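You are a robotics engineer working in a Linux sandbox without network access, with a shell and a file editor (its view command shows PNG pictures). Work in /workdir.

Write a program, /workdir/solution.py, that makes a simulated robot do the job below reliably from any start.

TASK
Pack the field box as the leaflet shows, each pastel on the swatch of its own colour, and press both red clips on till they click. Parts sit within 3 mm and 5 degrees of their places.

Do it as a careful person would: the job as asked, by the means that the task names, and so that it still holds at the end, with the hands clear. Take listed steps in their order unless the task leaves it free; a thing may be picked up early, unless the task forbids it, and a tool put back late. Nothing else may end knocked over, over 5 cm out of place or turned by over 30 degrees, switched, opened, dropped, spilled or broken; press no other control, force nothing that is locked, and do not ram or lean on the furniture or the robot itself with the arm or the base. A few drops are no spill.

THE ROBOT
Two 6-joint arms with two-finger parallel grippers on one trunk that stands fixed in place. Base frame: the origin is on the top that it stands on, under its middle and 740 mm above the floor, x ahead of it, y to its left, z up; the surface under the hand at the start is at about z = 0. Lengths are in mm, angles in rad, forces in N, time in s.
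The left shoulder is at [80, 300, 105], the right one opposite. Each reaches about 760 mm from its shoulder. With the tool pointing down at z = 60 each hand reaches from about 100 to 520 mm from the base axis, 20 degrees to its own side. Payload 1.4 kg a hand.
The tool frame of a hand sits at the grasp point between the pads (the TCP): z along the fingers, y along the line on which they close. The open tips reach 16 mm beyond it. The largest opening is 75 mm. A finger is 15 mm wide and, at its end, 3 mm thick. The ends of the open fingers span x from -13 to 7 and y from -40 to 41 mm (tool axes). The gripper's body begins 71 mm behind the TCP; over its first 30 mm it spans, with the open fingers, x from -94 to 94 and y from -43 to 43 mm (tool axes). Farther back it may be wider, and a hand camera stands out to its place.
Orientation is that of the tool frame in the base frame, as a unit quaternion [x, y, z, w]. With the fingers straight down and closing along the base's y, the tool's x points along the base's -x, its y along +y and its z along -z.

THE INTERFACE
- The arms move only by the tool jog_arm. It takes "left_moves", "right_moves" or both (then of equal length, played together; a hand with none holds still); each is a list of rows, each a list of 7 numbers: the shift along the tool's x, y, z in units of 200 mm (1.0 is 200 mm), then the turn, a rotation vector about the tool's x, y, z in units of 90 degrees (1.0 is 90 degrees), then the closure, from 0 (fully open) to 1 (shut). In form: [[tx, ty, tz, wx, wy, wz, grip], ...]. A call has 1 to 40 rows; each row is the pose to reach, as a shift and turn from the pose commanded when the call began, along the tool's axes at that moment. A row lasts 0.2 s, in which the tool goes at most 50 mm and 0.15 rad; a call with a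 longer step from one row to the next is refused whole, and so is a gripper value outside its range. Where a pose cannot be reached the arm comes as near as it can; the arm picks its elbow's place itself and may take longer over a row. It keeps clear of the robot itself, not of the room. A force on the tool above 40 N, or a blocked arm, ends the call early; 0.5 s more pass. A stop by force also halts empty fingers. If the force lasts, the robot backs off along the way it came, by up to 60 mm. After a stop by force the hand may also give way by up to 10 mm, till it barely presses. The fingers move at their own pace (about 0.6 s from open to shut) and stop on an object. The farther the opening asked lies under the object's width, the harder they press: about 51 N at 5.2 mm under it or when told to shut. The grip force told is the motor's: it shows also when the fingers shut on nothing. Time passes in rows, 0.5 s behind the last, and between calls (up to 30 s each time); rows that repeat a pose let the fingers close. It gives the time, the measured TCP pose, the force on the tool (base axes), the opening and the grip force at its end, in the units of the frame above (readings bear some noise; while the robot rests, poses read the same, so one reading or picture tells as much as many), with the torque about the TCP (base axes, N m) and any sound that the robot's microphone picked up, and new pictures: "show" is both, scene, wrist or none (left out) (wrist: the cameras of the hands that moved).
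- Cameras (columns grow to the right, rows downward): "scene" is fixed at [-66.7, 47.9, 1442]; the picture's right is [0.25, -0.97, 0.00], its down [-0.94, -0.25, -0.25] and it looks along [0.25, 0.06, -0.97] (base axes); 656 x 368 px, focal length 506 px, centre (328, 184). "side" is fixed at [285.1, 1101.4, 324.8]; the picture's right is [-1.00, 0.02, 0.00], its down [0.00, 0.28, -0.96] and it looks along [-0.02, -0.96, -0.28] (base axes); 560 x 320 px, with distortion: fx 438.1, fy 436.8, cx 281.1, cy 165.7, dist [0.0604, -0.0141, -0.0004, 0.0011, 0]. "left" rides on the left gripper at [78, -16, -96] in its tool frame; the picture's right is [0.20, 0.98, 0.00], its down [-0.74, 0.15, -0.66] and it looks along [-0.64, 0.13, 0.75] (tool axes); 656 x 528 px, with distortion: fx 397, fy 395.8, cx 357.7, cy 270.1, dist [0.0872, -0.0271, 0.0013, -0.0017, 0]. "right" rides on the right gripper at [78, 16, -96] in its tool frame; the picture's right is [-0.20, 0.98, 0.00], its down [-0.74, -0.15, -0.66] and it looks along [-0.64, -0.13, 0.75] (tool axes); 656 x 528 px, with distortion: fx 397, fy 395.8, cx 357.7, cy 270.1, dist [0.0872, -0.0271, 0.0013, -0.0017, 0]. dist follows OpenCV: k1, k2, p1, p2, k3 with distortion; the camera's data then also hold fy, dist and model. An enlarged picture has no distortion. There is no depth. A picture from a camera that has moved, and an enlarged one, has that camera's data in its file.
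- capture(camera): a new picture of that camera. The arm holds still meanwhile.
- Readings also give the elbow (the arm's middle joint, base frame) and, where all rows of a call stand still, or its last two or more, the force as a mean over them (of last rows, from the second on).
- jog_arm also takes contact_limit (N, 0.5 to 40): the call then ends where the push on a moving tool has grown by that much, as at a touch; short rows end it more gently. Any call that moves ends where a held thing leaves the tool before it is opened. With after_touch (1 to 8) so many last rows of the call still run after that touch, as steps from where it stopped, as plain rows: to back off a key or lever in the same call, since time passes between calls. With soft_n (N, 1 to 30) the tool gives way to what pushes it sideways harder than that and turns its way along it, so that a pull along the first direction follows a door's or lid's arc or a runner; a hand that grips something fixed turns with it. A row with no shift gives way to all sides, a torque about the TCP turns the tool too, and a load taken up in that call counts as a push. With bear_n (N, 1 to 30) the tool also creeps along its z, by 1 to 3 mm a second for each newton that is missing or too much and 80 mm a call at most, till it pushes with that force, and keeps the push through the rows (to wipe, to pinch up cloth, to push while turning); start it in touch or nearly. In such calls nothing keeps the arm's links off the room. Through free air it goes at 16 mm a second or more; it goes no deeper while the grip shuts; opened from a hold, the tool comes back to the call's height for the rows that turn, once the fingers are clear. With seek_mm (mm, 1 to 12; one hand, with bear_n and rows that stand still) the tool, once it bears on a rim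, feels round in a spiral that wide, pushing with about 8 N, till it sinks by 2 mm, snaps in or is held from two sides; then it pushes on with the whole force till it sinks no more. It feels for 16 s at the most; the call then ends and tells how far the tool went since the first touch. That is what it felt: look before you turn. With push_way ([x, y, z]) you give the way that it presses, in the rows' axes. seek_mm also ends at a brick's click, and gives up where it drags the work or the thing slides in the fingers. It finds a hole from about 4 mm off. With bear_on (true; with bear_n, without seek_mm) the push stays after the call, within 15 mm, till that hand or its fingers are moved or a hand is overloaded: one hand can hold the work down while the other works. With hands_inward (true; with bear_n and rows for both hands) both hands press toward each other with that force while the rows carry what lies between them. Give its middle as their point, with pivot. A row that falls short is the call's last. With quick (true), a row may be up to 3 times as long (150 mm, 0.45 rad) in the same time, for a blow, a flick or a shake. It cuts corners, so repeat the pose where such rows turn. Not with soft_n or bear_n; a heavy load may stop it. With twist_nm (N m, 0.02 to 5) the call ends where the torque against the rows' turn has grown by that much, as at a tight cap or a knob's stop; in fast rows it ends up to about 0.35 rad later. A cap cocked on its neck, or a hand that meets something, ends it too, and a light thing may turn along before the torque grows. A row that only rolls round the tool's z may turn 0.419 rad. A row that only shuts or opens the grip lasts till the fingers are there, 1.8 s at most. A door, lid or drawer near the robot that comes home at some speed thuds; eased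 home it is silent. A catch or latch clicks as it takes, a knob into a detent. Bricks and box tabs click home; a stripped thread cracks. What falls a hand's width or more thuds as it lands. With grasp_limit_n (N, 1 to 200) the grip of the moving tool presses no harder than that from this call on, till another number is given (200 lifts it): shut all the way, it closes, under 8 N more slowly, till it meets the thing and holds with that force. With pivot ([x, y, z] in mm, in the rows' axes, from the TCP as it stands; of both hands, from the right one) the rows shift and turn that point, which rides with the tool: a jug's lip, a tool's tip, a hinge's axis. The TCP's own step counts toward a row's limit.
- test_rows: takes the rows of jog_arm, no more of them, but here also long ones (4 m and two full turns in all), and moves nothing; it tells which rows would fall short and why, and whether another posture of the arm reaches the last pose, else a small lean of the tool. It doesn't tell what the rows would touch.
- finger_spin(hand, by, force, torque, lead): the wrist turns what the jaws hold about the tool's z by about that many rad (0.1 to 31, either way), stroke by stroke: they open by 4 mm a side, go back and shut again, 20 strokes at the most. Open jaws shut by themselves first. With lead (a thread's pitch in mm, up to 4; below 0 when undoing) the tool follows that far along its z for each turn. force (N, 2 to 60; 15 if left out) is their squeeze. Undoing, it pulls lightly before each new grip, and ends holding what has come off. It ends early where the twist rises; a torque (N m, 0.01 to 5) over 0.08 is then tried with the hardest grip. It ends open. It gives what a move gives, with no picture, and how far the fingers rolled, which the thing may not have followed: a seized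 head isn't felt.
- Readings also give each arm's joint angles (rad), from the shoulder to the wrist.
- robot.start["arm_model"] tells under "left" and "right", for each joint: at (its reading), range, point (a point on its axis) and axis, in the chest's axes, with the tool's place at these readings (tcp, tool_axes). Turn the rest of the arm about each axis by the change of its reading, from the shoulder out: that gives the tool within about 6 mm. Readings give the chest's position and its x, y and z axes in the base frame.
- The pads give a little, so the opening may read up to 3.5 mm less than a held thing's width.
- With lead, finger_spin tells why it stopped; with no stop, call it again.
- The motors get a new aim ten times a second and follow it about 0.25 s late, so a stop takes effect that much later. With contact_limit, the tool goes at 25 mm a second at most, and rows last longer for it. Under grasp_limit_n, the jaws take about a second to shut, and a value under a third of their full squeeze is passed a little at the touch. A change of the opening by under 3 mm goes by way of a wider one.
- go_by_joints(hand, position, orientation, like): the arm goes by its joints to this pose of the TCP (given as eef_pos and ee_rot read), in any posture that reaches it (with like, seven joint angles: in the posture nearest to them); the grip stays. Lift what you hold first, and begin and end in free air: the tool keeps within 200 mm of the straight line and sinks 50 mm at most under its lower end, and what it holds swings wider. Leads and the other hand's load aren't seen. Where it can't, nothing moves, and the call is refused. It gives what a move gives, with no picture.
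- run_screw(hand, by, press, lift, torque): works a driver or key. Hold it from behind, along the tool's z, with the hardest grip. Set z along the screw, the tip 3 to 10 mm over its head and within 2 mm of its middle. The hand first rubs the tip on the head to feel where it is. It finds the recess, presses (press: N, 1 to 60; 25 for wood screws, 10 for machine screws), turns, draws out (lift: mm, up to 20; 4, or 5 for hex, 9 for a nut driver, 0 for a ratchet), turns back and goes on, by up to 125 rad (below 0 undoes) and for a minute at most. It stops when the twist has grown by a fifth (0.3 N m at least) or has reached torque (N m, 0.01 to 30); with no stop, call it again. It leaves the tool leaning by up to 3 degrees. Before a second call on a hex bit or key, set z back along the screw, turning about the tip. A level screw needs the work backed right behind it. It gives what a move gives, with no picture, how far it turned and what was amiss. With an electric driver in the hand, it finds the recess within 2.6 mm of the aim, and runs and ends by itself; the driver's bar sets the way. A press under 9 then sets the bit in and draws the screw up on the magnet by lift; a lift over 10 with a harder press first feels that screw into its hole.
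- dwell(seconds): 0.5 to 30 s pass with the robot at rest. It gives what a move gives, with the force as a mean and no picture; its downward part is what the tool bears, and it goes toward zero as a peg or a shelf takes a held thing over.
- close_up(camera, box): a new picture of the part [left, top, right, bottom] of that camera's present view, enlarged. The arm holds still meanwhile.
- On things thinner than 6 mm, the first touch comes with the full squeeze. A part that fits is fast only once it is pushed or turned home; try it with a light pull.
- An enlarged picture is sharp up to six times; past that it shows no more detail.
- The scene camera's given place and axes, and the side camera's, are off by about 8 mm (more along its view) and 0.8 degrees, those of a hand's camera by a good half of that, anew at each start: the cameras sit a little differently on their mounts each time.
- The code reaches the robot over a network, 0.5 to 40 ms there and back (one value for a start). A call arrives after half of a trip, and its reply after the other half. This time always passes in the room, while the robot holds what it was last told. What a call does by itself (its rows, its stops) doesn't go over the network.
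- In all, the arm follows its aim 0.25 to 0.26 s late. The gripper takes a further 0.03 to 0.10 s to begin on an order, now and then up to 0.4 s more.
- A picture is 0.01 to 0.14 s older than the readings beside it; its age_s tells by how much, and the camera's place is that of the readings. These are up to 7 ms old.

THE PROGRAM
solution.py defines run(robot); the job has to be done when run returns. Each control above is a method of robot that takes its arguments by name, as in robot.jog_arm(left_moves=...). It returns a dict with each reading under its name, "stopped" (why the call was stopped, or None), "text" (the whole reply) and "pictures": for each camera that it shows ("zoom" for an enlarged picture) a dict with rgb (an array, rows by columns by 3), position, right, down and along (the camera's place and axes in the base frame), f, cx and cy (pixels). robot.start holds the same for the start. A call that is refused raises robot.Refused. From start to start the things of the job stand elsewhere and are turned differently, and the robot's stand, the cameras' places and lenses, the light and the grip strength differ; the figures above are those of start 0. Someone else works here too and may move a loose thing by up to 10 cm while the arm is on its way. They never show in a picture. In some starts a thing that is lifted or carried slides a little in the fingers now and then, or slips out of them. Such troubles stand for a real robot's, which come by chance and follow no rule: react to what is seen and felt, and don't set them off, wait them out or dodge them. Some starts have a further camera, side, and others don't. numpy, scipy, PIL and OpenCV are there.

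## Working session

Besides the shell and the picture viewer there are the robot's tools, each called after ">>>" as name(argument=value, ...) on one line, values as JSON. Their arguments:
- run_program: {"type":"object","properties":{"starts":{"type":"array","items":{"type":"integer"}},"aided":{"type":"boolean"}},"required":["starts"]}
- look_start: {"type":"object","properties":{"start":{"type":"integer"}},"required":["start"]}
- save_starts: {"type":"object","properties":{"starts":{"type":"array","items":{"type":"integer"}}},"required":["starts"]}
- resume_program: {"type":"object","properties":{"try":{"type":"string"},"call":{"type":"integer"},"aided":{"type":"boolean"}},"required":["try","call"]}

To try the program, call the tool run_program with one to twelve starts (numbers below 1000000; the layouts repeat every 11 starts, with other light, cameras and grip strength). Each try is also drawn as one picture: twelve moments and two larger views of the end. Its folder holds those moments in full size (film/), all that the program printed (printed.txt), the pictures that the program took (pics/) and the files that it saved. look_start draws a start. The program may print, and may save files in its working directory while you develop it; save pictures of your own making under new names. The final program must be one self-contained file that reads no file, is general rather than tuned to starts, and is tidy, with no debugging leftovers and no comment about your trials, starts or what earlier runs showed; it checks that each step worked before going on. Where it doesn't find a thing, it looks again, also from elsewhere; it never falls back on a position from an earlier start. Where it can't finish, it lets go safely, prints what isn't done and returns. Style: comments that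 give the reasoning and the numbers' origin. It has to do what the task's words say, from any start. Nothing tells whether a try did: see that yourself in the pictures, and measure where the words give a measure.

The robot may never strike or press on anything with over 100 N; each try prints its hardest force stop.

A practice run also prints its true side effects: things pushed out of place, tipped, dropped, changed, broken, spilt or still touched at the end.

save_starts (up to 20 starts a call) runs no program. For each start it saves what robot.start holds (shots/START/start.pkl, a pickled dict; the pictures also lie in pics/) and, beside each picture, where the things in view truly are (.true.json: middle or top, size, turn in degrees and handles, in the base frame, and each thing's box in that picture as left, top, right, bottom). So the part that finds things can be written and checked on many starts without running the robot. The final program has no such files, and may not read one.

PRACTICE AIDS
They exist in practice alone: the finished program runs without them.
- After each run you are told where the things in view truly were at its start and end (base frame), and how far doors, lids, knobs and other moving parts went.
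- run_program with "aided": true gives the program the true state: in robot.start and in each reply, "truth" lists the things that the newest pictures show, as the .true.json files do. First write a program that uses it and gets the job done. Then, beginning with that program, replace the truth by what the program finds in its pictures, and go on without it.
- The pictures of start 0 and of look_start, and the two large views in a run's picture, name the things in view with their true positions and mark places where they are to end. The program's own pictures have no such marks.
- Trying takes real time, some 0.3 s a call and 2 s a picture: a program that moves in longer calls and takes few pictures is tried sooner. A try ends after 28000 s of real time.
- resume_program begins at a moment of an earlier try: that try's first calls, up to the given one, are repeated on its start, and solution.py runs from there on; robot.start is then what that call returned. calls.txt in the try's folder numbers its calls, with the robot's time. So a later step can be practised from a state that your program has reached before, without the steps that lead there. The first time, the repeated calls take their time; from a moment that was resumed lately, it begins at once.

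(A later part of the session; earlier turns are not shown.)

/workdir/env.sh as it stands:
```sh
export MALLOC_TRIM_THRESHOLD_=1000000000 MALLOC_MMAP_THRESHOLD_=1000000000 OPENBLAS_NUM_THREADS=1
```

```bash
cd /workdir; cat src/g_job.py
```

```text
# ---------------------------------------------------------------- taking stock

class Survey(Scene):
    """Keeps the scene up to date with the scene camera, and the arms true to it."""

    def __init__(self, robot):
        super().__init__()
        self.robot, self.arms = robot, [Arm(robot, 'left'), Arm(robot, 'right')]
        self.fix = np.eye(4)        # corrects the scene camera's given pose

    def photograph(self, low, high, enlarged=True):
        """A plan of a region, from close-ups that have about the plan's own resolution."""
        picture = self.robot.capture(camera='scene')['pictures']['scene']
        whole = View.of(picture, self.fix @ camera_pose(picture))
        points = grid(*np.linspace(low, high, 30).T, [Plan.LEVEL])
        reach = np.min([np.linalg.norm(points - arm.base, axis=1) for arm in self.arms], 0)
        pixels = whole.project(points[whole.sees(points) & (reach < 620)])
        full = np.array(whole.valid.shape[::-1])
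        size = full * min(Plan.PIXEL * whole.focal[0] / whole.T[2, 3], 1)
        first, span = pixels.min(0), np.ptp(pixels, axis=0)
        count, views = np.ceil(span / (size - 6)), [whole]
        for index in grid(*map(np.arange, count)) if enlarged else []:
            corner = (first + span * (index + 0.5) / count - size / 2).clip(0, full - size)
            if ((pixels > corner) & (pixels < corner + size)).all(1).sum() > 3:
                reply = self.robot.close_up(camera='scene', box=[int(v) for v in (*corner, *(corner + size))])
                views.append(View.of(reply['pictures']['zoom'], whole.T))
        return Plan(views, low, high)

    def find_box(self, plan):
        """From straight above the box's height and tilt hardly show, so they stay as a hand has
        measured them unless others fit clearly better."""
        blocks = np.vstack([BOX, self.contents()])
        guesses = [T for _, T in plan.rectangles(np.array(block(144, 84, (0, RIM), WALNUT)), 5)]
        if self.box is not None:    # its ends look alike, and nobody turns it by a quarter turn
            guesses = [T @ turn(z=180 * (T[:3, 0] @ self.box[:3, 0] < 0)) for T in guesses]
        fit = max((fit_blocks([plan], blocks, T, spread(3, 3, 4, 2, 2, 1), reach=5) for T in guesses),
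                  key=lambda f: f.support)
        for T in [] if self.box is None else [self.box, levelled(fit.T, self.box)]:
            level = fit_blocks([plan], blocks, T, spread(3, 3, 0.2, 0.1, 0.1, 1))
            if level.support > max(fit.support - 0.1, 0.5):
                fit = level
                break
        if fit.support < 0.5:
            raise Setback('the box is not in sight')
        self.box = fit.T

    def read_swatches(self):
        """Turn the box's frame the leaflet's way round, and seat each pastel on its swatch.
        Where the colours leave a doubt of under two deviations, the leaflet decides."""
        pastels = [p for p in self.parts if p.kind == 'pastel']
        seen = np.array(swatch_colours(self.plan, self.box))
        costs = colour_distance(seen[:, None], np.array([swatch_colour(p) for p in pastels]))
        if np.trace(costs[::-1]) < np.trace(costs):
            self.box, costs = self.box @ turn(z=180), costs[::-1]
        order = linear_sum_assignment(costs - 2 * np.eye(len(pastels)))[1]
        first = self.parts.index(pastels[0])
        for k, (x, y) in enumerate(POCKETS):
            self.parts[first + k] = pastels[order[k]]
            pastels[order[k]].seat = pose((x, y, SWATCH))

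    def follow_box(self, plan):
        """Find the box anew, and with it whatever lies loose in it."""
        riders, before = [p for p in self.parts if self.in_box(p)], self.box
        self.find_box(plan)
        for part in riders:
            part.T = self.box @ inv(before) @ part.T
        for arm in self.arms:
            arm.box = self.box

    def survey(self, kinds=('cover', 'clip', 'divider', 'pastel'), wide=False):
        """Swing the arms out of view and find the box and the loose parts, big ones first so
        that their handles are not taken for pastels. The kit lies mostly to the left."""
        self.arms[0].rest(2.3)
        self.arms[1].rest()
        if self.box is None or wide:
            self.find_box(self.photograph((-20, -800), (740, 800), enlarged=False))
        middle, half = (0, 920) if wide else (self.box[1, 3] * 0.5 + 100, 640)
        self.plan = self.photograph((-160 if wide else -20, middle - half), (740, middle + half))
        self.follow_box(self.plan)
        if kinds:
            self.plan.rule_out(self.box, BOX_HULL)
        for kind in kinds:
            parts = [p for p in self.parts if p.kind == kind and not p.packed and not self.in_box(p)]
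            for part, T in zip(parts, sightings(self.plan, parts) if parts else []):
                if T is not None:       # else a hand will look where it was last seen
                    part.T = T
                    self.plan.rule_out(T, part.blocks)
        self.racks = self.racks or [p.T for p in self.parts if p.kind == 'divider' and p.T is not None]
        self.plan.map_clutter()

    def viewpoints(self, arm, count):
        """Readings from which this hand sees much of the box, as unlike each other as can be.
        The arm is not calibrated yet and may be 30 mm off, so they keep 45 mm clear."""
        points = apply(self.box, grid(np.linspace(-140, 140, 9), np.linspace(-80, 80, 5), [FOAM_TOP]))
        options = []
        for x, y, z, yaw, lean, tilt in grid(np.arange(-160, 161, 80), np.arange(-240, 241, 80), [115, 150],
                                             [-60, -30, 0, 30, 60], [0, -20], [-12, 0, 12]):
            place = np.r_[self.box[:2, 3] + [x, y], z]
            out = place - arm.base
            T = pose(place) @ turn(z=np.degrees(np.arctan2(out[1], out[0]))) @ turn(x=tilt, y=lean) @ turn(z=yaw) @ DOWN
            q = arm.joints(T, 0.1)
            if q is not None and np.hypot(*out[:2]) > 150:
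                p = apply(inv(T @ arm.mount), points)       # the fingers fill the picture's lower half
                seen = (abs(p[:, 0]) < 0.7 * p[:, 2]) & (abs(p[:, 1] / p[:, 2] + 0.3) < 0.35) & (p[:, 2] > 0)
                options.append((seen.mean(), q))
        most = max((share for share, _ in options), default=0)
        options = [q for share, q in sorted(options, key=lambda o: -o[0]) if share > 0.6 * most
                   and self.room(arm.body(q, 75)[::3]) > 45]
        chosen = options[:1]
        while len(chosen) < min(count, len(options)):
            chosen.append(max(options, key=lambda q: np.linalg.norm((q - chosen) * [2, 3, 3, 2, 2, 0.7], axis=1).min()))
        return chosen[:1] + sorted(chosen[1:], key=lambda q: q[5])

    def solve_offsets(self, sights, guess, doubt):
        """The joints' offsets and the box's pose that explain all (arm, readings, box in the
        camera's frame). Play and sag leave some 2 mm and 0.4 degrees unexplained."""
        def misfit(x):
            box = guess @ nudge(x[12:])
            for arm, offsets in zip(self.arms, x[:12].reshape(2, 6)):
                arm.offsets = offsets
            return np.concatenate([x[:12] / 0.04, x[12:] / doubt] + [
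                gap(box, arm.tool(q) @ arm.mount @ seen) / spread(2, 2, 2, 0.4, 0.4, 0.4) for arm, q, seen in sights])
        x = least_squares(misfit, np.zeros(18), x_scale=np.r_[[0.01] * 12, 3, 3, 3, [0.01] * 3], loss='soft_l1', f_scale=2).x
        misfit(x)
        self.box = guess @ nudge(x[12:])

    def calibrate(self):
        """Let both hands look at the box from several postures. That gives each joint's offset,
        each camera's mount and exposure, and the error in the scene camera's pose."""
        self.survey(kinds=())
        self.read_swatches()
        before, sights, doubt = self.box, [], spread(20, 20, 8, 2, 2, 1.5)
        for arm, count in zip(self.arms, (5, 4)):
            pictures, gains = [self.robot.start['pictures'][arm.name]], []
            arm.open_to(75)
            for q in self.viewpoints(arm, count):
                arm.travel(q, look=True)
                pictures.append(arm.reply['pictures'][arm.name])
                view = arm.view()
                T = match_box(view, self.box, self.box_in_colour(), spread(25, 25, 15, 3, 3, 3) / (2 if gains else 1))
                view = View.of(pictures[-1], view.T, camera_gain(view, T))
                view.hide(arm.tool(), hand_solids(75))
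                fit = fit_blocks([view], BOX, T, spread(2, 2, 5, 2, 2, 1), reach=5)
                if fit.support > 0.6:
                    gains.append(camera_gain(view, fit.T))
                    sights.append((arm, arm.read, inv(view.T) @ fit.T))
                    self.solve_offsets(sights, before, doubt)
            if len(gains) < 2 or not arm.fit_mount(pictures):
                raise Setback(f'the {arm.name} hand does not see the box or its own fingers')
            arm.gain = np.median(gains, 0)
            arm.rest()
        self.solve_offsets(sights, before, doubt)
        if self.box[2, 2] > np.cos(np.radians(2.5)):    # so nothing is under it: it lies on the board
            self.solve_offsets(sights, levelled(before, pose((0, 0, BOARD_TOP))), spread(20, 20, 0.7, 0.1, 0.1, 1.5))
        true, self.box = self.box, before
        self.find_box(self.photograph(before[:2, 3] - 280, before[:2, 3] + 280))
        if np.linalg.norm(self.box[:2, 3] - before[:2, 3]) > 5:
            raise Setback('the box was moved meanwhile')
        middle = (0, 0, FOAM_TOP)
        change = pose(apply(true, middle)) @ turn(z=heading(true) - heading(before)) @ pose(-apply(before, middle))
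        self.fix, self.box = change @ self.fix, true
```

```bash
cd /workdir; cat src/e_arm.py src/f_plan.py
```

```text
# ---------------------------------------------------------------- the arms
# Joints are counted alike for both arms: swing about the base's z, three pitch joints, the
# wrist's sideways tilt and its roll. The lengths and ranges are those of the robot's arm_model.

UPPER, FORE, WRIST, HAND = 264, (245, 0, 60), 74, (-44, 0, -166.3)
LOWEST = np.array([-2.55, -1.5, 0.07, -1.5, -1.5, -2.03])
HIGHEST = np.array([2.55, 2.02, 3.02, 1.515, 1.5, 2.03])


def forward(base, q):
    """The tool's pose at these joint angles."""
    T = pose(base, rot([0, 0, q[0]])) @ pose((20, 0, 0), rot([0, q[1], 0]))
    T = T @ pose((0, 0, UPPER), rot([0, q[2] - np.pi / 2, 0])) @ pose(FORE, rot([0, q[3] - np.pi / 2, 0]))
    return T @ pose((0, 0, -WRIST), rot([q[4], 0, 0]) @ rot([0, 0, q[5]])) @ pose(HAND) @ DOWN


def inverse(base, T):
    """The joint angles for a tool pose, elbow up and whatever their ranges; None if too far."""
    wrist = T @ DOWN @ pose(-np.array(HAND))
    x, y, z = wrist[:3, 3] - base
    swing = np.arctan2(y, x)
    M = rot([0, 0, -swing]) @ wrist[:3, :3]
    pitch = np.arctan2(M[0, 2], M[2, 2])
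    out, up = np.hypot(x, y) - 20 + WRIST * np.sin(pitch), z + WRIST * np.cos(pitch)
    fore, span = np.linalg.norm(FORE), np.hypot(out, up)
    bend = (UPPER ** 2 + fore ** 2 - span ** 2) / (2 * UPPER * fore)
    if abs(bend) > 0.92:        # a straighter elbow gains 10 mm of reach and loses the aim
        return None
    shoulder = np.arctan2(out, up) - np.arccos((UPPER ** 2 + span ** 2 - fore ** 2) / (2 * UPPER * span))
    elbow = np.pi - np.arccos(bend) + np.arctan2(FORE[2], FORE[0])
    return np.array([swing, shoulder, elbow, pitch - shoulder - elbow + np.pi,
                     np.arcsin(np.clip(-M[1, 2], -1, 1)), np.arctan2(M[1, 0], M[1, 1])])


def between(A, B, step):
    """Poses on the straight way from A to B, B included, at most `step` mm or 0.1 rad apart."""
    d = gap(A, B)
    count = int(max(np.linalg.norm(d[:3]) / step, np.linalg.norm(d[3:]) / 0.1)) + 1
    return [A @ nudge(d * k / count) for k in range(1, count + 1)]


def finger_edges(view, T, opening):
    """The outline of both fingers, for the tool at T."""
    eye = apply(inv(T), view.T[:3, 3])
    points, along, outward = [], [], []
    for side in (-1, 1):
        outline, middle = finger(FINGER, side, opening), finger((-3, 3, -8), side, opening)
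        for a, b in [*zip(outline[:2], outline[1:3]), *zip(outline[4:], outline[5:])]:
            count = int(np.linalg.norm(b - a) / 1.5)
            for p in np.linspace(a, b, count + 2)[1:-1]:
                normal = unit(np.cross(b - a, eye - p))
                points.append(p)
                along.append(unit(b - a))
                outward.append(normal * np.sign(normal @ (p - middle)))
    inner = np.tile(np.array(FINGER_GREY, float), (len(points), 1))
    return Edges(view, T, np.array(points), np.array(along), np.array(outward), inner, inner * np.nan)


class Arm:
    """One arm with its hand and camera. Poses given and returned are true ones, as far as the
    calibration knows: the true joint angles are the readings plus `offsets`."""

    # Friction stops each joint about this much short of its aim. Aims that swing to both sides
    # by a little more leave it on the mark instead. The signs keep the swing mostly level.
    FRICTION = np.array([0.004, 0.008, -0.008, 0.005, 0.004, 0.005])

    def __init__(self, robot, name):
        self.robot, self.name = robot, name
        self.side = 1 if name == 'left' else -1
        self.base = np.array([60, 300 * self.side, 105.0])
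        self.offsets, self.gain = np.zeros(6), np.ones(3)
        self.clicked = False            # whether the clip that it last took has snapped and stayed on
        self.clicks = 0                 # all snaps heard while it moved, less the pops
        self.take(robot.start)
        self.aim = self.read.copy()     # the readings last asked for
        self.sag = np.zeros(6)          # what has to be added to an aim for the arm to get there
        self.sent = None                # the angles last commanded, while they are known
        self.closure = 0.0
        self.cruise = 100               # how high the hand and its load keep while getting about
        self.part, self.width = None, 0         # what it holds, and how wide that is
        self.taken, self.held = None, None      # its pose in the tool when taken, and at present
        self.box = None                 # where the box is by this arm's own measure
        self.mount = inv(forward(self.base, self.read)) @ camera_pose(robot.start['pictures'][name])

    def take(self, reply):
        q = reply[self.name + '_joint angles']
        self.read = np.array([-self.side * q[0], q[1], q[3], q[4],
                              self.side * (q[5] - np.pi / 2), self.side * q[6]])
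        self.opening = reply[self.name + '_grip_width']
        self.reply = reply
        snaps, pops = (str(reply.get('heard')).count(sound) for sound in ('snap', 'pop'))
        self.clicked = (self.clicked or snaps > 0) and not pops     # a clip pops as it comes loose
        self.clicks += snaps - pops

    def tool(self, read=None):
        return forward(self.base, (self.read if read is None else read) + self.offsets)

    def body(self, q, opening):
        """Points on the hand, and on the wrist's motor, which stands out and does not roll."""
        return np.vstack([apply(self.tool(q), hand_points(opening)),
                          apply(self.tool(np.r_[q[:5], 0]), grid([-145, -110], [-35, 0, 35], [-110, -175]))])

    def view(self):
        """The picture that came with the last reply."""
        view = View.of(self.reply['pictures'][self.name], self.tool() @ self.mount, self.gain)
        view.hide(self.tool(), hand_solids(self.opening))
        return view

    def joints(self, T, slack=0.0):
        """The readings that put the tool at T, or None where it cannot go."""
        q = inverse(self.base, T)
        if q is None:
            return None
        q -= self.offsets
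        slack = slack * np.array([1, 1, 1, 0.3, 1, 1])
        return q if (q > LOWEST + slack).all() and (q < HIGHEST - slack).all() else None

    def near(self, T):
        """The readings for T, with the fingers leaning outward as far as need be: the last pitch
        joint ends its range when a hand that points down is high or far out."""
        axis = unit(np.cross(T[:3, 3] - self.base, [0, 0, 1]))
        for angle in np.radians(np.arange(0, 60, 0.5)):
            q = inverse(self.base, pose(T[:3, 3], rot(axis * angle) @ T[:3, :3]))
            if q is not None and q[3] - self.offsets[3] < HIGHEST[3]:
                return (q - self.offsets).clip(LOWEST, HIGHEST)
        raise Setback(f'the {self.name} arm does not reach that far')

    def lifted(self, q):
        """These readings, raised till the hand and its load are at cruising height."""
        points = hand_points(40)
        if self.part:
            points = np.vstack([points, *apply(self.held, corners(self.part.blocks))])
        T = self.tool(q)
        for _ in range(4):
            low = self.cruise - apply(self.tool(q), points)[:, 2].min()
            if low > 2:
                T = pose((0, 0, low)) @ T
                q = self.near(T)
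        return q

    def short_steps(self, a, b):
        step = gap(forward(self.base, a), forward(self.base, b))
        if np.linalg.norm(step[:3]) < 47 and np.linalg.norm(step[3:]) < 0.14:
            return [b]
        return self.short_steps(a, (a + b) / 2) + self.short_steps((a + b) / 2, b)

    def rows(self, aims):
        start = forward(self.base, self.sent)
        steps = [gap(start, forward(self.base, q)) / ([200] * 3 + [np.pi / 2] * 3) for q in aims]
        return {self.name + '_moves': [[*map(float, step), float(self.closure)] for step in steps]}

    def sync(self):
        """Rows count from the pose last commanded, which is not told at the start or after a
        stop. So command one outright: the present one."""
        self.aim, self.sent = self.read.copy(), (self.read + self.sag).clip(LOWEST, HIGHEST)
        T = forward(self.base, self.sent)
        try:
            self.take(self.robot.go_by_joints(hand=self.name, position=T[:3, 3].tolist(),
                                              orientation=Rotation.from_matrix(T[:3, :3]).as_quat().tolist()))
        except self.robot.Refused:
            pass        # the command then lies within some mm of it, which settling takes up

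    def send(self, aims, **options):
        self.take(self.robot.jog_arm(**self.rows(aims), **options))
        stopped = self.reply['stopped'] or ('out of reach' in self.reply['text'] and 'out of reach')
        if stopped:
            self.sync()
            raise Setback(f'the {self.name} arm was stopped: {stopped}')
        self.sent = aims[-1]
        if self.part and not self.holding():
            raise Setback(f'the {self.part.name} has left the fingers')

    def holding(self):
        """Whether the part is between the fingers; the pads give by up to 3.5 mm."""
        return self.opening > self.width - 4.5

    def drive(self, path, look=False):
        """Go through these readings."""
        aims = [self.sent]
        for q in path:
            aims += self.short_steps(aims[-1], (q + self.sag).clip(LOWEST - 0.01, HIGHEST + 0.01))
        for k in range(1, len(aims), 26):       # a call's turn stays under half a turn
            self.send(aims[k:k + 26], show='wrist' if look and k + 26 >= len(aims) else 'none')
        self.aim = path[-1]

    def go(self, path, settle=False, look=False):
        """Drive through free air. To settle, as for a picture, is to end in the middle of the
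        joints' play; what is then missing from the aim is sag."""
        goal, settle = path[-1], settle or look
        if settle:
            path = path + [goal + self.FRICTION * k for k in (1.5, -1.4, 1.2, -1, 0.7, -0.4, 0)]
        self.drive(path + [goal], look)
        if np.linalg.norm(gap(self.tool(), self.tool(goal))[:3]) > 25:
            self.sync()
            raise Setback(f'the {self.name} arm fell short of its aim')
        if settle:
            self.sag = (self.sag + 0.8 * (goal - self.read)).clip(-0.03, 0.03)

    def line(self, T, step=25, start=None):
        return [self.near(P) for P in between(self.tool(self.aim if start is None else start), T, step)]

    def way_out(self, q):
        """From these readings up to cruising height, then back to where a swing meets neither
        the leaflets (beyond 400 mm) nor the trunk (more than 50 degrees inward)."""
        T, top = self.tool(q), self.tool(self.lifted(q))
        path = [q] + self.line(pose(top[:3, 3], T[:3, :3]), start=q)
        back = (self.base - T[:3, 3]) * [1, 1, 0]
        back *= max(1 - 400 / np.linalg.norm(back), 0)
        path += self.line(pose(back) @ top, 40, start=path[-1]) if back.any() else []
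        if path[-1][0] * self.side < -0.87:
            path.append(np.r_[-0.87 * self.side, path[-1][1:]])
        return path

    def way_to(self, goal):
        """A path of readings that stays at cruising height between its ends."""
        shift = self.tool(goal)[:3, 3] - self.tool(self.aim)[:3, 3]
        if np.linalg.norm(shift[:2]) < 25 and abs(goal - self.aim)[[0, 4, 5]].max() < 0.3:
            return self.line(self.tool(goal))
        out, down = self.way_out(self.aim), self.way_out(goal)[::-1]
        count = int((abs(down[0] - out[-1]) / [0.09, 0.09, 0.09, 0.09, 0.12, 0.12]).max()) + 1
        return out[1:] + [self.lifted(q) for q in np.linspace(out[-1], down[0], count + 1)[1:-1]] + down

    def reaches(self, T):
        """Ask the robot whether it gets to T, and 3 mm beside it, without meeting itself."""
        path = self.way_to(self.lifted(self.near(T)))
        path = path[::-(len(path) // 30 + 1)][::-1]         # 40 rows at the most
        path += [self.near(pose(3 * shift) @ T) for shift in np.vstack([np.eye(3), -np.eye(3)])]
        rows = self.rows([(q + self.sag).clip(LOWEST, HIGHEST) for q in path])
        return 'fall short' not in self.robot.test_rows(**rows)['text']

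    def travel(self, goal, **options):
        self.go(self.way_to(goal), **options)

    def rest(self, swing=0.95):
        """Swing outward by this angle, clear of the other arm and of the scene camera's view."""
        goal = self.lifted(np.array([swing * self.side, 0.25, 1.35, 1.45, 0, 0]))
        if abs(goal - self.aim)[:3].max() > 0.2:
            self.travel(goal)

    def rise(self):
        """Go straight up to cruising height."""
        self.go(self.line(pose(self.tool(self.lifted(self.aim))[:3, 3], self.tool(self.aim)[:3, :3])))

    def open_to(self, width):
        self.closure = max(1 - width / 75, 0)

    def grip(self, force=None):
        """Work the fingers alone: shut them with this force, or else bring them to `closure`.
        Only a row that leaves the tool where it is waits for them."""
        options = {}
        if force:
            self.closure, options = 1.0, {'grasp_limit_n': force}
        for count in range(4):
            before = self.opening
            self.send([self.sent], **options)
            if count and abs(self.opening - before) < 1:
                break

    def fit_mount(self, pictures):
        """Find where the camera sits on the hand, from the fingers' outline in pictures taken
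        with the hand open. The mount is off mostly along the view, so start at three depths."""
        views = [View.of(p, np.eye(4)) for p in pictures]
        guess, doubt = inv(self.mount), spread(5, 4, 5, 0.5, 0.5, 0.5)

        def edges(view, T):
            return finger_edges(view, T, 75)
        fits = [Fit([v], edges, pose((0, 0, depth)) @ guess, doubt, reach=6)
                for v in views[:2] for depth in (-10, 0, 10)]
        fit = Fit(views, edges, guess, doubt, start=max(fits, key=lambda f: f.support).T, reach=1.5)
        if fit.support > 0.5:
            self.mount = inv(fit.T)
        return fit.support > 0.5


# ---------------------------------------------------------------- choosing grasps

TIP = np.array([-1, 0, 8])      # the middle of the fingertips' rounding, whose radius is 8
# What the robot keeps its hands away from, as test_rows tells: the trunk's foot and column,
# and each shoulder with its plate.
ROBOT = np.array([block(77, 77, (0, 39), FOAM), block(31, 31, (0, 700), FOAM)]
                 + [block((60 - x, 60 + x), (s * (300 - y), s * (300 + y)), (0, z), FOAM)
                    for x, y, z in ((72, 56, 160), (44, 135, 62)) for s in (-1, 1)])
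REGRIP = 7                      # the cost of setting a part down and taking it anew


class Grasp:
    """A way to take a part. `held` is the part's pose in the tool frame once the pads have
    squared it up; `reach` is the tool's pose in the part's frame just before they close."""

    def __init__(self, part, side, along, pitch, lean, twist, play):
        self.side, self.pitch, self.play = side, pitch, play
        self.width = 2 * part.hold[3 if side % 180 else 4]
        middle = pose((0, 0, part.tip + 8)) @ turn(z=side) @ DOWN @ pose((along, 0, 0))
        hand = turn(y=pitch) @ pose(-TIP)
        self.held, self.reach = inv(middle @ hand), middle @ turn(x=lean, z=twist) @ hand
        self.opening = min(self.width + 2 * play + 0.3 * (abs(lean) + abs(twist)), 75)
        self.cost = ((pitch / 12) ** 2 + (abs(lean) + abs(twist)) / 3 + 5 * (side % 180 != part.side)
                     + abs(along - part.along[0]) / 5 + 1.5 * (play < 7))


def grasps(part):
    """All ways to take a part, the plainest first. Only a pastel is light and short enough to
    be taken at a slant or askew."""
    if part.kind != 'pastel':
        options = grid(range(0, 360, 180 - part.side), part.along, [0, -10, 10, -20], [0], [0], [7, 4])
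    else:
        pitches = [0, -10, 10, -20, 20, -30, 30, -38]
        options = np.vstack([grid([0, 180], part.along, pitches, [0], [0], [7, 4]),
                             grid([90, 270], [0], pitches, [0], [0], [7, 4]),
                             grid([0, 180], [0, 12], pitches, [-18, -9, 0, 9, 18], [-20, -10, 0, 10, 20], [7])])
    return sorted((Grasp(part, *o) for o in np.unique(options, axis=0)), key=lambda g: g.cost)


def crowding(room):
    """The cost of having only so many mm of room; the map is good to about 2."""
    return 0.1 * max(8 - room, 0) ** 2 + 4 * max(2 - room, 0)


class Scene:
    """What is known of where things are, and what follows for the arms."""

    def __init__(self):
        self.parts = kit()
        self.grasps = {kind: grasps(p) for kind, p in {p.kind: p for p in self.parts}.items()}
        self.box, self.plan, self.racks = None, None, []
        self.shunned = {}       # extra cost for kinds of grasp that did not work

    def contents(self, kinds=KINDS):
        """The packed parts' blocks, in the box's frame."""
        return np.vstack([np.empty((0, 10))]
                         + [moved(p.blocks, p.seat) for p in self.parts if p.packed and p.kind in kinds])

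    def box_in_colour(self):
        return np.vstack([BOX, self.contents()] + [moved(np.array([block(17, 6, (0, 0.1), swatch_colour(p))]), p.seat)
                                                   for p in self.parts if p.kind == 'pastel'])

    def things(self, but=None, box=BOX_HULL):
        """Pose and blocks of all that stands about, but for one part."""
        return [(self.box, np.vstack([box, self.contents()]))] + [(T, RACK) for T in self.racks] + [
            (p.T, p.blocks) for p in self.parts if p.T is not None and p is not but]

    def over_box(self, part):
        """The corners of a loose part that lie within the box's outline, in the box's frame."""
        points = apply(inv(self.box) @ part.T, corners(part.blocks)[0])
        return points[(abs(points[:, :2]) < (144, 84)).all(1)]

    def in_box(self, part):
        return part.T is not None and (self.over_box(part)[:, 2] > FOAM_TOP).any()

    def pinned(self, part):
        """Whether the box rests on this part."""
        return part.T is not None and len(self.over_box(part)) > 0 and not self.in_box(part)

    def room(self, points, but=None):
        """How far these points keep from everything except the ground and one part."""
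        middle = points.mean(0)
        span = np.linalg.norm(points - middle, axis=1).max()
        near = [(T, blocks) for T, blocks in self.things(but)
                if np.linalg.norm(T[:3, 3] - middle) < span + abs(blocks[:, :6]).max() * 1.3 + 40]
        robot = block_gap(points, np.eye(4), ROBOT)     # nearly always clear at 8 mm, never at -22
        return min([self.plan.clutter_gap(points), max(robot, 0.4 * robot + 4.8)]
                   + [block_gap(points, T, blocks) for T, blocks in near])

    def hand_cost(self, arm, T, opening, part, rise=12):
        """The cost of bringing the hand to T from above; infinite where the arm cannot."""
        q, above = arm.joints(T, 0.06), arm.joints(pose((0, 0, rise)) @ T, 0.03)
        if q is None or above is None:
            return np.inf
        strain = max(3 - 25 * np.minimum(above - LOWEST, HIGHEST - above).min(), 0)
        points = arm.body(q, opening)
        sunk = max(min(part.T[2, 3] if part.T is not None else 9, BOARD_TOP) + 2 - points[:, 2].min(), 0)
        links = np.linspace(arm.base, T[:3, 3] + [0, 0, 200], 20)       # up to 45 mm to each side
        room = min(self.room(points, part), block_gap(links, np.eye(4), ROBOT[1:2]) - 42)
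        return crowding(room) + 3 * sunk + strain if room > -4 else np.inf

    def seating(self, arm, part, held, width):
        """The cost of packing a part that is held so, and which way round to do it. Held at
        more of a slant, or the other way across, the camera judges it too poorly."""
        if -held[2, 2] < np.cos(np.radians(16)) or (abs(held[0, 0]) > 0.5) == bool(part.side):
            return np.inf, None
        seats = part.seat, part.seat @ turn(z=180)
        costs = [self.hand_cost(arm, self.box @ s @ inv(held), width + 6, part, part.entry + 8) for s in seats]
        return min(costs), seats[np.argmin(costs)]

    def options(self, part, arms):
        """Each arm and grasp that can lift a part, cheapest first, worked out as they are asked for."""
        queue, order, onward = [], itertools.count(), {}
        for grasp in self.grasps[part.kind]:
            while queue and queue[0][0] <= grasp.cost:
                yield heapq.heappop(queue)[2:]
            for arm in arms:
                cost = grasp.cost + self.hand_cost(arm, part.T @ grasp.reach, grasp.opening, part)
                if cost < 80:
                    key = arm, grasp.held.tobytes()
                    if key not in onward:
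                        onward[key] = min(self.seating(arm, part, grasp.held, grasp.width)[0] / 3, REGRIP)
                    cost += onward[key] + self.shunned.get((part, arm, grasp.side), 0)
                    heapq.heappush(queue, (cost, next(order), arm, grasp))
        yield from (option[2:] for option in sorted(queue))

    def lookout(self, arm, T, angles):
        """Readings at cruising height over T, with the hand turned by the handiest of these angles."""
        options = [arm.lifted(arm.near(T @ turn(z=angle) @ DOWN)) for angle in angles]
        return min(options, key=lambda q: crowding(self.room(arm.body(q, 75)))
                   + 5 * (abs(q[5]) > 2) + abs(q[5] - arm.aim[5]))

    def free_spot(self, arm, arms):
        """A pose on bare, even ground where this arm can set its part down and either arm can
        take it up for packing; failing that, where the part came from."""
        part, area = arm.part, footprint(arm.part.blocks, 7)
        takers = [(g.cost + self.seating(a, part, g.held, g.width)[0] / 3, a, g)
                  for g in self.grasps[part.kind][:30] for a in arms]
        takers = sorted(takers, key=lambda t: t[0])[:6]
        spots = grid(np.arange(130, 491, 15), np.arange(-260, 561, 15))
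        detour = np.linalg.norm(spots - self.box[:2, 3], axis=1) + 0.3 * np.linalg.norm(spots - arm.tool()[:2, 3], axis=1)
        best = 45, part.origin
        for rank, (x, y, yaw) in enumerate((*spot, yaw) for spot in spots[np.argsort(detour)] for yaw in range(0, 180, 30)):
            if rank / 300 > best[0]:
                break
            T = pose((x, y, 0)) @ turn(z=yaw)
            table, board = self.plan.ground_shares(apply(T, area))
            if max(table, board) < 0.97 or not self.plan.even(apply(T, area)):
                continue
            T[2, 3] = BOARD_TOP * (board > table)
            cost = rank / 300 + crowding(self.room(apply(T, area) + [0, 0, 12], part) - 3)
            if cost < best[0]:
                ways = T, T @ turn(z=180)
                costs = [self.hand_cost(arm, W @ inv(arm.held), arm.width + 12, part) for W in ways]
                cost, T = cost + min(costs), ways[np.argmin(costs)]
            if cost < best[0]:
                cost += min([2 * REGRIP] + [more - takers[0][0] + self.hand_cost(taker, T @ g.reach, g.opening, part)
                                            for more, taker, g in takers if more < np.inf])
                best = min(best, (cost, T), key=lambda b: b[0])
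        return best[1]
```

```bash
cd /workdir; cat dev/hook.py; cat dev/ov.sh dev/tr.sh; dev/ov.sh 026
```

```text
# ================= DEV HOOK
import pickle as _pk, time as _tm, traceback as _tb, sys as _sys
np.set_printoptions(precision=2,suppress=True,linewidth=200)
_LOG=[]; _N=[0]; _T0=_tm.time(); _TXT=open('trace.txt','w')
def _p(*a): print(f'[{_N[0]}]',*a,file=_TXT,flush=True)
def _who(n=2):
    f=_sys._getframe(n); o=[]
    while f and len(o)<3:
        if f.f_code.co_name[0] not in '_<' and f.f_code.co_name not in('go','drive','travel','fit_blocks'): o.append(f.f_code.co_name)
        f=f.f_back
    return '<'.join(o[:2])
def _six(d): return '(%.1f %.1f %.1f | %.1f %.1f %.1f)'%(*d[:3],*np.degrees(d[3:]))
class _Rec:
    def __init__(s,robot):
        s._r=robot; s.start=robot.start; s.Refused=robot.Refused; s._note('start',{},robot.start)
    def _note(s,name,kw,r):
        for k,p in r.get('pictures',{}).items(): p['_file']=f'{_N[0]:03d}_{k}'
        _LOG.append(('call',_N[0],name,kw,{k:({c:{a:b for a,b in p.items() if a!='rgb'} for c,p in v.items()} if k=='pictures' else v) for k,v in r.items()}))
    def __getattr__(s,name):
        f=getattr(s._r,name)
        def call(**kw):
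            _N[0]+=1; r=f(**kw); s._note(name,kw,r); ('heard' in r and r['heard']!='snap') and _p('SOUND',r['heard']); return r
        return call
_of=View.of.__func__
def _vof(cls,picture,T=None,gain=1.0):
    v=_of(cls,picture,T,gain); v._meta={a:b for a,b in picture.items() if a!='rgb'}; return v
View.of=classmethod(_vof)
_fb=fit_blocks
def fit_blocks(views,blocks,guess,doubt,others=None,**o):
    t=_tm.process_time(); f=_fb(views,blocks,guess,doubt,others,**o); v=views[0]
    if hasattr(v,'_meta'):
        _LOG.append(('fit',_N[0],_who(),dict(meta=v._meta,T=v.T,gain=v.gain,solids=list(v.solids),blocks=blocks,guess=guess,doubt=doubt,others=others,o=o,out=f.T,support=f.support)))
        sd=np.sqrt(np.diag(np.linalg.inv(f.sure+np.diag(doubt**-2.)))) 
        _p('  fit',_who(),'sup %.2f n%d'%(f.support,f.count),'d',_six(gap(guess,f.T)),'sd',_six(sd),'t%.1f'%(_tm.process_time()-t))
    return f
_dr=Arm.drive
def _drive(s,path,look=False):
    try: _dr(s,path,look)
    finally:
        T=s.tool(); G=s.tool(path[-1]); R=s.reply
        snd=['HEARD '+str(R['heard'])] if 'heard' in R else []
        _p(s.name[0],_who(),'n%d'%len(path),'at',T[:3,3].round(),'err',_six(np.r_[T[:3,3]-G[:3,3],rotvec(T[:3,:3]@G[:3,:3].T)]),'F',np.round(R[s.name+'_contact_force']),'w%.1f'%s.opening,'t%.0f'%R['time_s'],*snd)
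Arm.drive=_drive
_gr=Arm.grip
def _grip(s,force=None):
    _gr(s,force); _p(s.name[0],'grip',force,'at',s.tool()[:3,3].round(),'w%.1f'%s.opening,'f%.0f'%s.reply[s.name+'_gripper_force'])
Arm.grip=_grip
_re=Arm.reaches
def _reach(s,T):
    r=_re(s,T); r or _p('  REFUSED',s.name[0],T[:3,3].round(),str(_LOG[-1][4]['text'])[:110]); return r
Arm.reaches=_reach
_ap=apparent
def apparent(view,part,T,seat):
    a=_ap(view,part,T,seat); _p('SEATED',part.name,round(a,1)); return a
_lo=Job.lower
def _lower(s,arm,seat):
    r=_lo(s,arm,seat); _p('LOWER' if r else 'MISSED',arm.part.name,'%.1f %.1f'%stray(arm.part,arm.tool()@arm.held,arm.box@seat)); return r
Job.lower=_lower
_hu=Job.hunt
def _hunt(s,part):
    _p('HUNT',part.name); _hu(s,part); _p('HUNT found',part.T[:3,3].round(),np.degrees(rotvec(part.T[:3,:3])).round())
Job.hunt=_hunt
_si=Setback.__init__
def _sinit(s,*a): _si(s,*a); _p('SETBACK',*a)
Setback.__init__=_sinit
_so=Survey.solve_offsets
def _solve(s,sights,guess,doubt):
    _so(s,sights,guess,doubt); _p('offsets',*[np.degrees(a.offsets).round(1) for a in s.arms],'box',s.box[:3,3].round(1),np.degrees(rotvec(s.box[:3,:3])).round(1))
    if len(sights)>=8 and doubt[2]<1:
        for arm,q,seen in sights: _p('    res',arm.name[0],q.round(2),_six(gap(s.box,arm.tool(q)@arm.mount@seen)))
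Survey.solve_offsets=_solve
_sv=Survey.survey
def _survey(s,*a,**k):
    _sv(s,*a,**k); _LOG.append(('survey',_N[0],dict(fix=s.fix,box=s.box,parts=[(p.name,p.T,p.packed) for p in s.parts]))); P=s.plan; img=P.raw[...,::-1].copy(); img[P.clutter==0]//=2; img[P.leaflets>0]//=np.array([1,2,2],np.uint8)
    for T,b in s.things():
        cv2.polylines(img,[cv2.convexHull(P.project(apply(T,corners(b))).reshape(-1,2).astype(np.int32))],True,(0,255,255),1)
    cv2.imwrite('plan_%03d.jpg'%_N[0],np.rot90(img).copy())
    _p('survey box',s.box[:3,3].round(1),round(heading(s.box),1),'missing',[p.name for p in s.parts if p.T is None and not p.packed])
Survey.survey=_survey
_ch=Job.choose
def _choose(s,part):
    a,g=_ch(s,part); _p('CHOOSE',part.name,a.name,'at',part.T[:3,3].round(),'side',g.side,'pitch',g.pitch,'cost %.1f'%g.cost,'open %.0f'%g.opening,'room %.1f'%s.room(apply(part.T@g.reach,hand_points(g.opening)),part)); return a,g
Job.choose=_choose
def _state(j):
    r=lambda a:np.round(a,6).tolist()
    return dict(fix=r(j.fix),box=r(j.box),racks=[r(T) for T in j.racks],parts=[(p.name,r(p.seat),p.packed) for p in j.parts],arms=[(r(a.offsets),r(a.mount),r(a.gain),r(a.aim),a.closure) for a in j.arms])
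_pack=Job.pack
def _pk2(s,part):
    _LOG.append(('state',_N[0],_state(s))); _p('PACK',part.name); return _pack(s,part)
Job.pack=_pk2
def _resume(S):
    ai=Arm.__init__
    def init(s,robot,name):
        class R: start=dict(robot.start,pictures={name:dict(position=[0,0,0],right=[1,0,0],down=[0,1,0],along=[0,0,1])})
        ai(s,R,name); s.robot=robot
    Arm.__init__=init
    def prepare(j):
        j.fix,j.box,j.racks=np.array(S['fix']),np.array(S['box']),[np.array(T) for T in S.get('racks',[])]
        by={p.name:p for p in j.parts}; j.parts=[by[n] for n,_,_ in S['parts']]
        for p,(n,seat,packed) in zip(j.parts,S['parts']):
            p.packed=packed
            if p.kind=='pastel': p.seat=np.array(seat)
        for a,(o,m,g,aim,c) in zip(j.arms,S['arms']):
            a.offsets,a.mount,a.gain,a.closure=np.array(o),np.array(m),np.array(g),min(c,.9); a.sync()
        j.survey()
    Job.prepare=prepare
_run=run
def run(robot):
    try: _run(_Rec(robot))
    except BaseException: _p(_tb.format_exc()); print(_tb.format_exc()[-600:])
    finally:
        _pk.dump(_LOG,open('log.pkl','wb')); print('calls',_N[0],'real %.0f cpu %.0f'%(_tm.time()-_T0,_tm.process_time()))
#!/bin/bash
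# overview of a run: setbacks, surveys with missing parts, sounds, doubtful seats
for r in "$@"; do for d in /workdir/runs/$r*; do echo "== $(basename $d) $(tail -2 $d/printed.txt | tr '\n' ' ' | cut -c1-150)"; awk '/SETBACK|SOUND|Traceback|Error|MISSED|HUNT/ {print substr($0,1,110)} /survey box/ && !/missing \[\]/ && !/divider 1.*divider 2.*pink/ {print substr($0,1,140)} /SEATED/ {if ($NF>1.9) print}' $d/trace.txt; done; done
#!/bin/bash
# tr.sh run from to
awk -v a=$2 -v b=$3 '{n=substr($1,2,length($1)-2)+0; if(n>=a&&n<=b)print}' /workdir/runs/$1*/trace.txt | grep -v "rest<" | sed -E 's/ sd \([^)]*\)//; s/ t[0-9]+\.[0-9]$//; s/<[a-z_]+ / /; s/\. +/ /g' | cut -c1-${4:-135}
== 026_start33 All is packed, and both clips have clicked. calls 415 real 1432 cpu 167 
[390] SOUND pop
== 026_start34 All is packed, and both clips have clicked. calls 638 real 1705 cpu 235 
[158] SETBACK the left arm was stopped: out of reach
[273] SETBACK no grip on the purple pastel serves to pack it
[572] SETBACK no grip on the clip 1 serves to pack it
== 026_start35 All is packed, and both clips have clicked. calls 555 real 1872 cpu 322 
[37] survey box [236.7 102.3   9.6] 174.9 missing ['orange pastel', 'yellow pastel', 'clip 2']
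[37] HUNT orange pastel
[39] HUNT found [446.  -8.   5.] [  1.   1. -88.]
[39] HUNT yellow pastel
[40] HUNT found [462. -13.   6.] [  2. -10. -96.]
[63] survey box [230.9  96.2   7.6] 171.2 missing ['clip 2']
[95] survey box [230.9  96.1   7.6] 171.2 missing ['clip 2']
[95] HUNT clip 2
[128] SETBACK the clip 2 is nowhere to be seen
[136] survey box [231.   96.    7.3] 171.2 missing ['clip 2']
[136] HUNT clip 2
[169] SETBACK the clip 2 is nowhere to be seen
[396] SEATED brown pastel 2.0
[422] MISSED white pastel 1.8 7.5
[426] MISSED white pastel 1.9 7.6
[428] MISSED white pastel 3.8 8.4
== 026_start36 All is packed, and both clips have clicked. calls 464 real 1560 cpu 191 
[49] MISSED divider 1 5.2 28.9
[52] MISSED divider 1 0.8 12.7
[55] MISSED divider 1 3.5 22.1
[185] SETBACK the left arm was stopped: stopped in row 9 (left hand): the held thing left the tool; the comman
[242] MISSED teal pastel 4.5 8.9
[244] MISSED teal pastel 4.1 9.4
[276] MISSED black pastel 0.9 6.4
[278] MISSED black pastel 0.8 6.6
[282] MISSED black pastel 1.1 6.6
[371] SEATED cover 1 2.1
== 026_start37 All is packed, and both clips have clicked. calls 391 real 1364 cpu 156 
== 026_start38 Not packed: divider 2, pink pastel, red pastel, orange pastel, yellow pastel, purple pastel, blue pastel, teal pastel, green pastel, black pastel, bro
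[52] SETBACK the divider 2 is not where it was
[75] SETBACK no arm gets at the divider 2
[159] SETBACK no grip on the divider 2 serves to pack it
[246] SETBACK no grip on the divider 2 serves to pack it
[332] SETBACK no grip on the divider 2 serves to pack it
[416] SETBACK no grip on the divider 2 serves to pack it
[503] SETBACK no grip on the divider 2 serves to pack it
[590] SETBACK no grip on the divider 2 serves to pack it
== 026_start39 All is packed, and both clips have clicked. calls 1698 real 2705 cpu 494 
[58] MISSED divider 1 2.8 27.4
[61] MISSED divider 1 2.1 32.5
[63] MISSED divider 1 1.3 34.9
[213] SETBACK the left arm was stopped: stopped in row 9 (left hand): the held thing left the tool; the comman
[237] SETBACK the left arm was stopped: stopped in row 9 (left hand): the held thing left the tool; the comman
[424] SETBACK no grip on the blue pastel serves to pack it
[627] SETBACK no grip on the blue pastel serves to pack it
[801] SETBACK no grip on the teal pastel serves to pack it
[1012] SETBACK no grip on the teal pastel serves to pack it
[1230] SETBACK no grip on the teal pastel serves to pack it
[1431] SETBACK no grip on the teal pastel serves to pack it
[1673] SOUND pop
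== 026_start40 All is packed, and both clips have clicked. calls 379 real 1371 cpu 157 
== 026_start41 All is packed, and both clips have clicked. calls 608 real 1637 cpu 215 
[60] SETBACK the divider 2 is not where it was
[204] SETBACK the purple pastel is not where it was
== 026_start42 All is packed, and both clips have clicked. calls 414 real 1441 cpu 163 
[51] MISSED divider 1 2.3 15.1
[250] SEATED brown pastel 2.0
== 026_start43 Not packed: divider 2, pink pastel, red pastel, orange pastel, yellow pastel, purple pastel, blue pastel, teal pastel, green pastel, black pastel, bro
[49] MISSED divider 1 1.0 13.4
[54] MISSED divider 1 6.0 24.0
[60] SEATED divider 1 9.7
[60] SETBACK the divider 1 does not sit right
[75] SETBACK the box is not where it was
[81] SETBACK the box is not in sight
[82] SETBACK the box is not where it was
[88] SETBACK the box is not in sight
[89] SETBACK the box is not where it was
[95] SETBACK the box is not in sight
[109] SETBACK the box is not where it was
[115] SETBACK the box is not in sight
[117] SETBACK the box is not where it was
[123] SETBACK the box is not in sight
[125] SETBACK the box is not where it was
[131] SETBACK the box is not in sight
[133] SETBACK the box is not where it was
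[139] SETBACK the box is not in sight
[143] SETBACK the left arm was stopped: stopped in row 1 (left hand): the force on the tool passed its limit a
[222] MISSED divider 1 0.9 19.1
[233] SETBACK the divider 2 is not where it was
[246] SETBACK the divider 2 is not where it was
[259] SETBACK the right arm fell short of its aim
[271] SETBACK the right arm fell short of its aim
== 026_start44 All is packed, and both clips have clicked. calls 780 real 1869 cpu 256 
[117] SETBACK no grip on the divider 1 serves to pack it
[201] SETBACK no grip on the divider 1 serves to pack it
[290] SETBACK no grip on the divider 1 serves to pack it
[711] SETBACK no grip on the clip 1 serves to pack it
```

```bash
cd /workdir; dev/tr.sh 026_start43 38 76 170
```

```text
[38] survey box [295 203.1   7.9] -89.0 missing []
[38] PACK divider 1
[39]   REFUSED l [433 317 39.] left hand would fall short: row 23, 24, 25, 26, 27, 28, 29, 30, 31, 32, 33, 34, 35 (row 23: joint 6 at its end
[40] CHOOSE divider 1 left at [436 293 8.] side 180 pitch 0 cost 0.0 open 20 room 4.5
[42] l approach n36 at [433 267 87.] err (-1.1 -0.0 -0.6 | -0.1 0.1 -0.1) F [-1 -1 -1.] w20.0 t162
[42]   fit sight sup 0.98 n107 d (0.3 -1.1 2.9 | -0.6 -0.0 -0.3)
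[43] l close_in n9 at [433 268 65.] err (-0.3 0.5 1.0 | -0.0 -0.1 -0.0) F [0 0 0.] w20.0 t164
[43]   fit sight sup 0.83 n99 d (-0.6 -0.7 -0.4 | 0.0 -0.2 -0.2)
[44] l close_in n12 at [433 268 42.] err (0.4 0.4 0.3 | -0.1 -0.1 0.1) F [ 0 -0 0.] w20.0 t167
[46] l grip 30 at [431 268 41.] w5.1 f31
[47] l insert n24 at [270 248 100.] err (0.0 -0.5 -0.6 | 0.1 0.4 -0.1) F [ 1 -0 -0.] w5.1 t175
[47]   fit fit_within sup 0.99 n57 d (-1.1 0.1 0.1 | -0.4 0.0 0.3)
[47]   fit see_box sup 0.78 n1324 d (-0.5 -2.4 0.1 | 0.2 0.1 -0.2)
[47]   fit see_box sup 0.79 n1325 d (-0.5 -2.3 4.1 | 0.2 0.1 -0.2)
[47]   fit see_box sup 0.79 n1325 d (-0.5 -2.3 0.1 | 0.2 0.1 -0.2)
[47]   fit see_box sup 0.79 n1324 d (-0.5 -2.3 -3.9 | 0.2 0.1 -0.2)
[48] l lower n10 at [267 250 82.] err (0.2 0.2 -0.4 | -0.1 -0.1 -0.0) F [-0 1 -1.] w5.1 t179
[48]   fit fit_within sup 0.99 n57 d (-1.2 0.1 -0.0 | -0.4 0.2 0.3)
[48]   fit see_box sup 0.86 n1199 d (0.0 0.9 -0.0 | 0.2 0.1 0.1)
[49] l lower n17 at [265 250 60.] err (-1.8 0.3 14.3 | -0.1 0.0 0.0) F [-0 -0 11.] w5.2 t184
[49]   fit fit_within sup 0.85 n58 d (-1.7 -0.1 -0.7 | -0.9 0.5 0.8)
[49]   fit see_box sup 0.82 n1005 d (-0.4 -0.5 -0.9 | 0.0 0.1 0.1)
[49] MISSED divider 1 1.0 13.4
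[50] l lower n11 at [267 250 84.] err (1.1 -0.4 1.2 | 0.1 -0.1 0.1) F [ 0 -0 0.] w5.2 t187
[50]   fit fit_within sup 0.84 n63 d (2.0 -0.1 -0.9 | -0.7 2.4 0.8)
[50]   fit see_box sup 0.86 n1206 d (-0.2 0.3 0.3 | 0.1 0.1 -0.0)
[51] l lower n9 at [270 250 84.] err (-0.6 -0.3 -0.3 | 0.1 0.0 0.0) F [0 0 0.] w5.2 t190
[51]   fit fit_within sup 0.83 n58 d (-1.0 -0.0 -0.7 | -0.7 0.7 0.9)
[51]   fit see_box sup 0.86 n1203 d (0.5 -0.5 0.1 | 0.1 0.0 -0.1)
[52] l lower n9 at [266 251 83.] err (-0.4 0.9 -0.0 | -0.0 -0.1 -0.1) F [ 1 -0 -0.] w5.2 t192
[52]   fit fit_within sup 0.81 n64 d (2.8 -0.0 -1.1 | -0.6 2.0 0.8)
[52]   fit see_box sup 0.84 n1217 d (-0.1 0.1 0.1 | 0.0 0.0 -0.1)
[53] l lower n9 at [271 249 85.] err (-0.4 -0.9 0.5 | -0.2 0.1 -0.1) F [0 0 1.] w5.2 t195
[53]   fit fit_within sup 0.83 n58 d (-1.0 -0.1 -0.7 | -0.7 0.7 1.0)
[53]   fit see_box sup 0.85 n1210 d (0.2 -0.5 -0.3 | -0.0 -0.0 0.0)
[54] l lower n17 at [271 250 67.] err (4.2 0.6 20.7 | -0.3 -1.6 -0.2) F [-0 -1 17.] w5.2 t199
[54]   fit fit_within sup 0.90 n58 d (-1.9 -0.1 -0.2 | -0.8 1.0 0.6)
[54]   fit see_box sup 0.82 n1040 d (-0.1 0.4 -1.1 | -0.0 0.1 0.0)
[54] MISSED divider 1 6.0 24.0
[55] l lower n11 at [266 249 82.] err (0.4 -0.2 -0.3 | -0.1 -0.1 0.1) F [-0 0 -0.] w5.2 t202
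[55]   fit fit_within sup 0.90 n58 d (-2.0 -0.1 -0.1 | -0.7 1.1 0.6)
[55]   fit see_box sup 0.87 n1194 d (0.3 -0.0 0.2 | -0.0 0.0 -0.1)
[56] l lower n17 at [265 250 58.] err (-0.8 0.2 12.4 | -0.3 -0.7 0.0) F [-0 0 8.] w5.2 t207
[56]   fit fit_within sup 0.83 n58 d (-1.4 -0.1 -0.3 | -0.7 0.8 0.6)
[56]   fit see_box sup 0.80 n998 d (0.0 0.1 -0.0 | 0.0 -0.0 -0.1)
[56] LOWER divider 1 1.2 11.6
[58] l grip None at [266 250 48.] w14.1 f0
[59] l rise n4 at [265 249 100.] err (-0.5 -0.1 -0.7 | 0.3 0.3 -0.0) F [-1 -0 -0.] w14.1 t210
[60] l inspect n22 at [292 250 101.] err (0.3 0.3 0.5 | 0.1 0.0 -0.1) F [-0 0 -0.] w74.6 t215
[60]   fit see_box sup 0.88 n1216 d (0.2 1.4 0.9 | -0.3 -0.6 0.1)
[60]   fit inspect sup 0.12 n104 d (-0.0 0.4 0.8 | -0.8 -0.2 0.4)
[60]   fit inspect sup 0.99 n104 d (0.2 1.4 8.7 | 0.2 5.0 -0.6)
[60] SEATED divider 1 9.7
[60] SETBACK the divider 1 does not sit right
[67] survey box [295.1 203 7.4] -89.0 missing []
[67] PACK divider 1
[68] CHOOSE divider 1 left at [294 248 24.] side 180 pitch 0 cost 0.0 open 20 room 17.3
[70] l approach n39 at [266 248 96.] err (-1.0 0.2 -0.5 | 0.0 0.1 0.1) F [-0 0 0.] w19.7 t245
[70]   fit sight sup 0.98 n107 d (-0.1 -2.5 2.2 | 0.1 0.3 0.4)
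[71] l close_in n9 at [268 250 78.] err (1.1 0.3 0.7 | 0.1 -0.2 -0.2) F [-1 1 0.] w19.7 t247
[71]   fit sight sup 0.93 n89 d (0.4 -0.0 1.0 | 0.2 0.2 0.1)
[72] l close_in n12 at [265 249 56.] err (-0.4 -0.2 -0.5 | 0.0 0.2 0.1) F [ 0 -0 0.] w19.7 t250
[74] l grip 30 at [266 250 56.] w5.2 f30
[75] l insert n10 at [268 252 95.] err (-1.8 3.5 -6.6 | 1.3 0.9 0.0) F [ 0 0 -5.] w5.4 t256
[75]   fit fit_within sup 0.80 n58 d (-0.8 -0.4 0.2 | -1.3 0.1 0.1)
[75]   fit see_box sup 0.22 n1358 d (-10.3 11.9 2.0 | 0.0 -0.1 0.4)
[75]   fit see_box sup 0.17 n1341 d (-11.4 2.4 1.1 | -2.1 1.1 1.0)
[75]   fit see_box sup 0.20 n1356 d (-9.7 13.7 0.7 | 0.5 -0.5 -0.2)
[75]   fit see_box sup 0.24 n1284 d (-8.0 11.7 0.9 | 0.3 -0.3 -1.7)
[75] SETBACK the box is not where it was
```

```bash
cd /workdir; . ./env.sh; cat dev/rr.py; cd dev; python3 rr.py 026_start43:48,49,54,56,60
```

```text
"""overlays across runs with logged results: rr.py run:n,n run:n ... [scale] ; crop to the top 430 rows"""
from rf import *
g=load('abcde'); sc=1.; ims=[]; args=sys.argv[1:]
if ':' not in args[-1]: sc=float(args.pop())
for a in args:
    r,ns=a.split(':'); d,L=loadrun(r)
    for n in map(int,ns.split(',')):
        img=None
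        for l in L:
            if l[0]=='fit' and l[1]==n:
                v,f=refit(g,d,l[3]); img=show(g,v,[f],sc,img)
        if img is None: img=cv2.resize(cv2.imread([f for k,f in FILES[d].items() if k.startswith(f'{n:03d}_')][0]),None,fx=sc,fy=sc)
        img=img[:int(400*sc),int(80*sc):int(570*sc)].copy(); cv2.putText(img,r[-2:]+':'+str(n),(5,20),0,.7,(255,255,255),2); ims.append(img)
cv2.imwrite('/workdir/v/r.png',tile(ims,max(1,int(2000/ims[0].shape[1]))))
```

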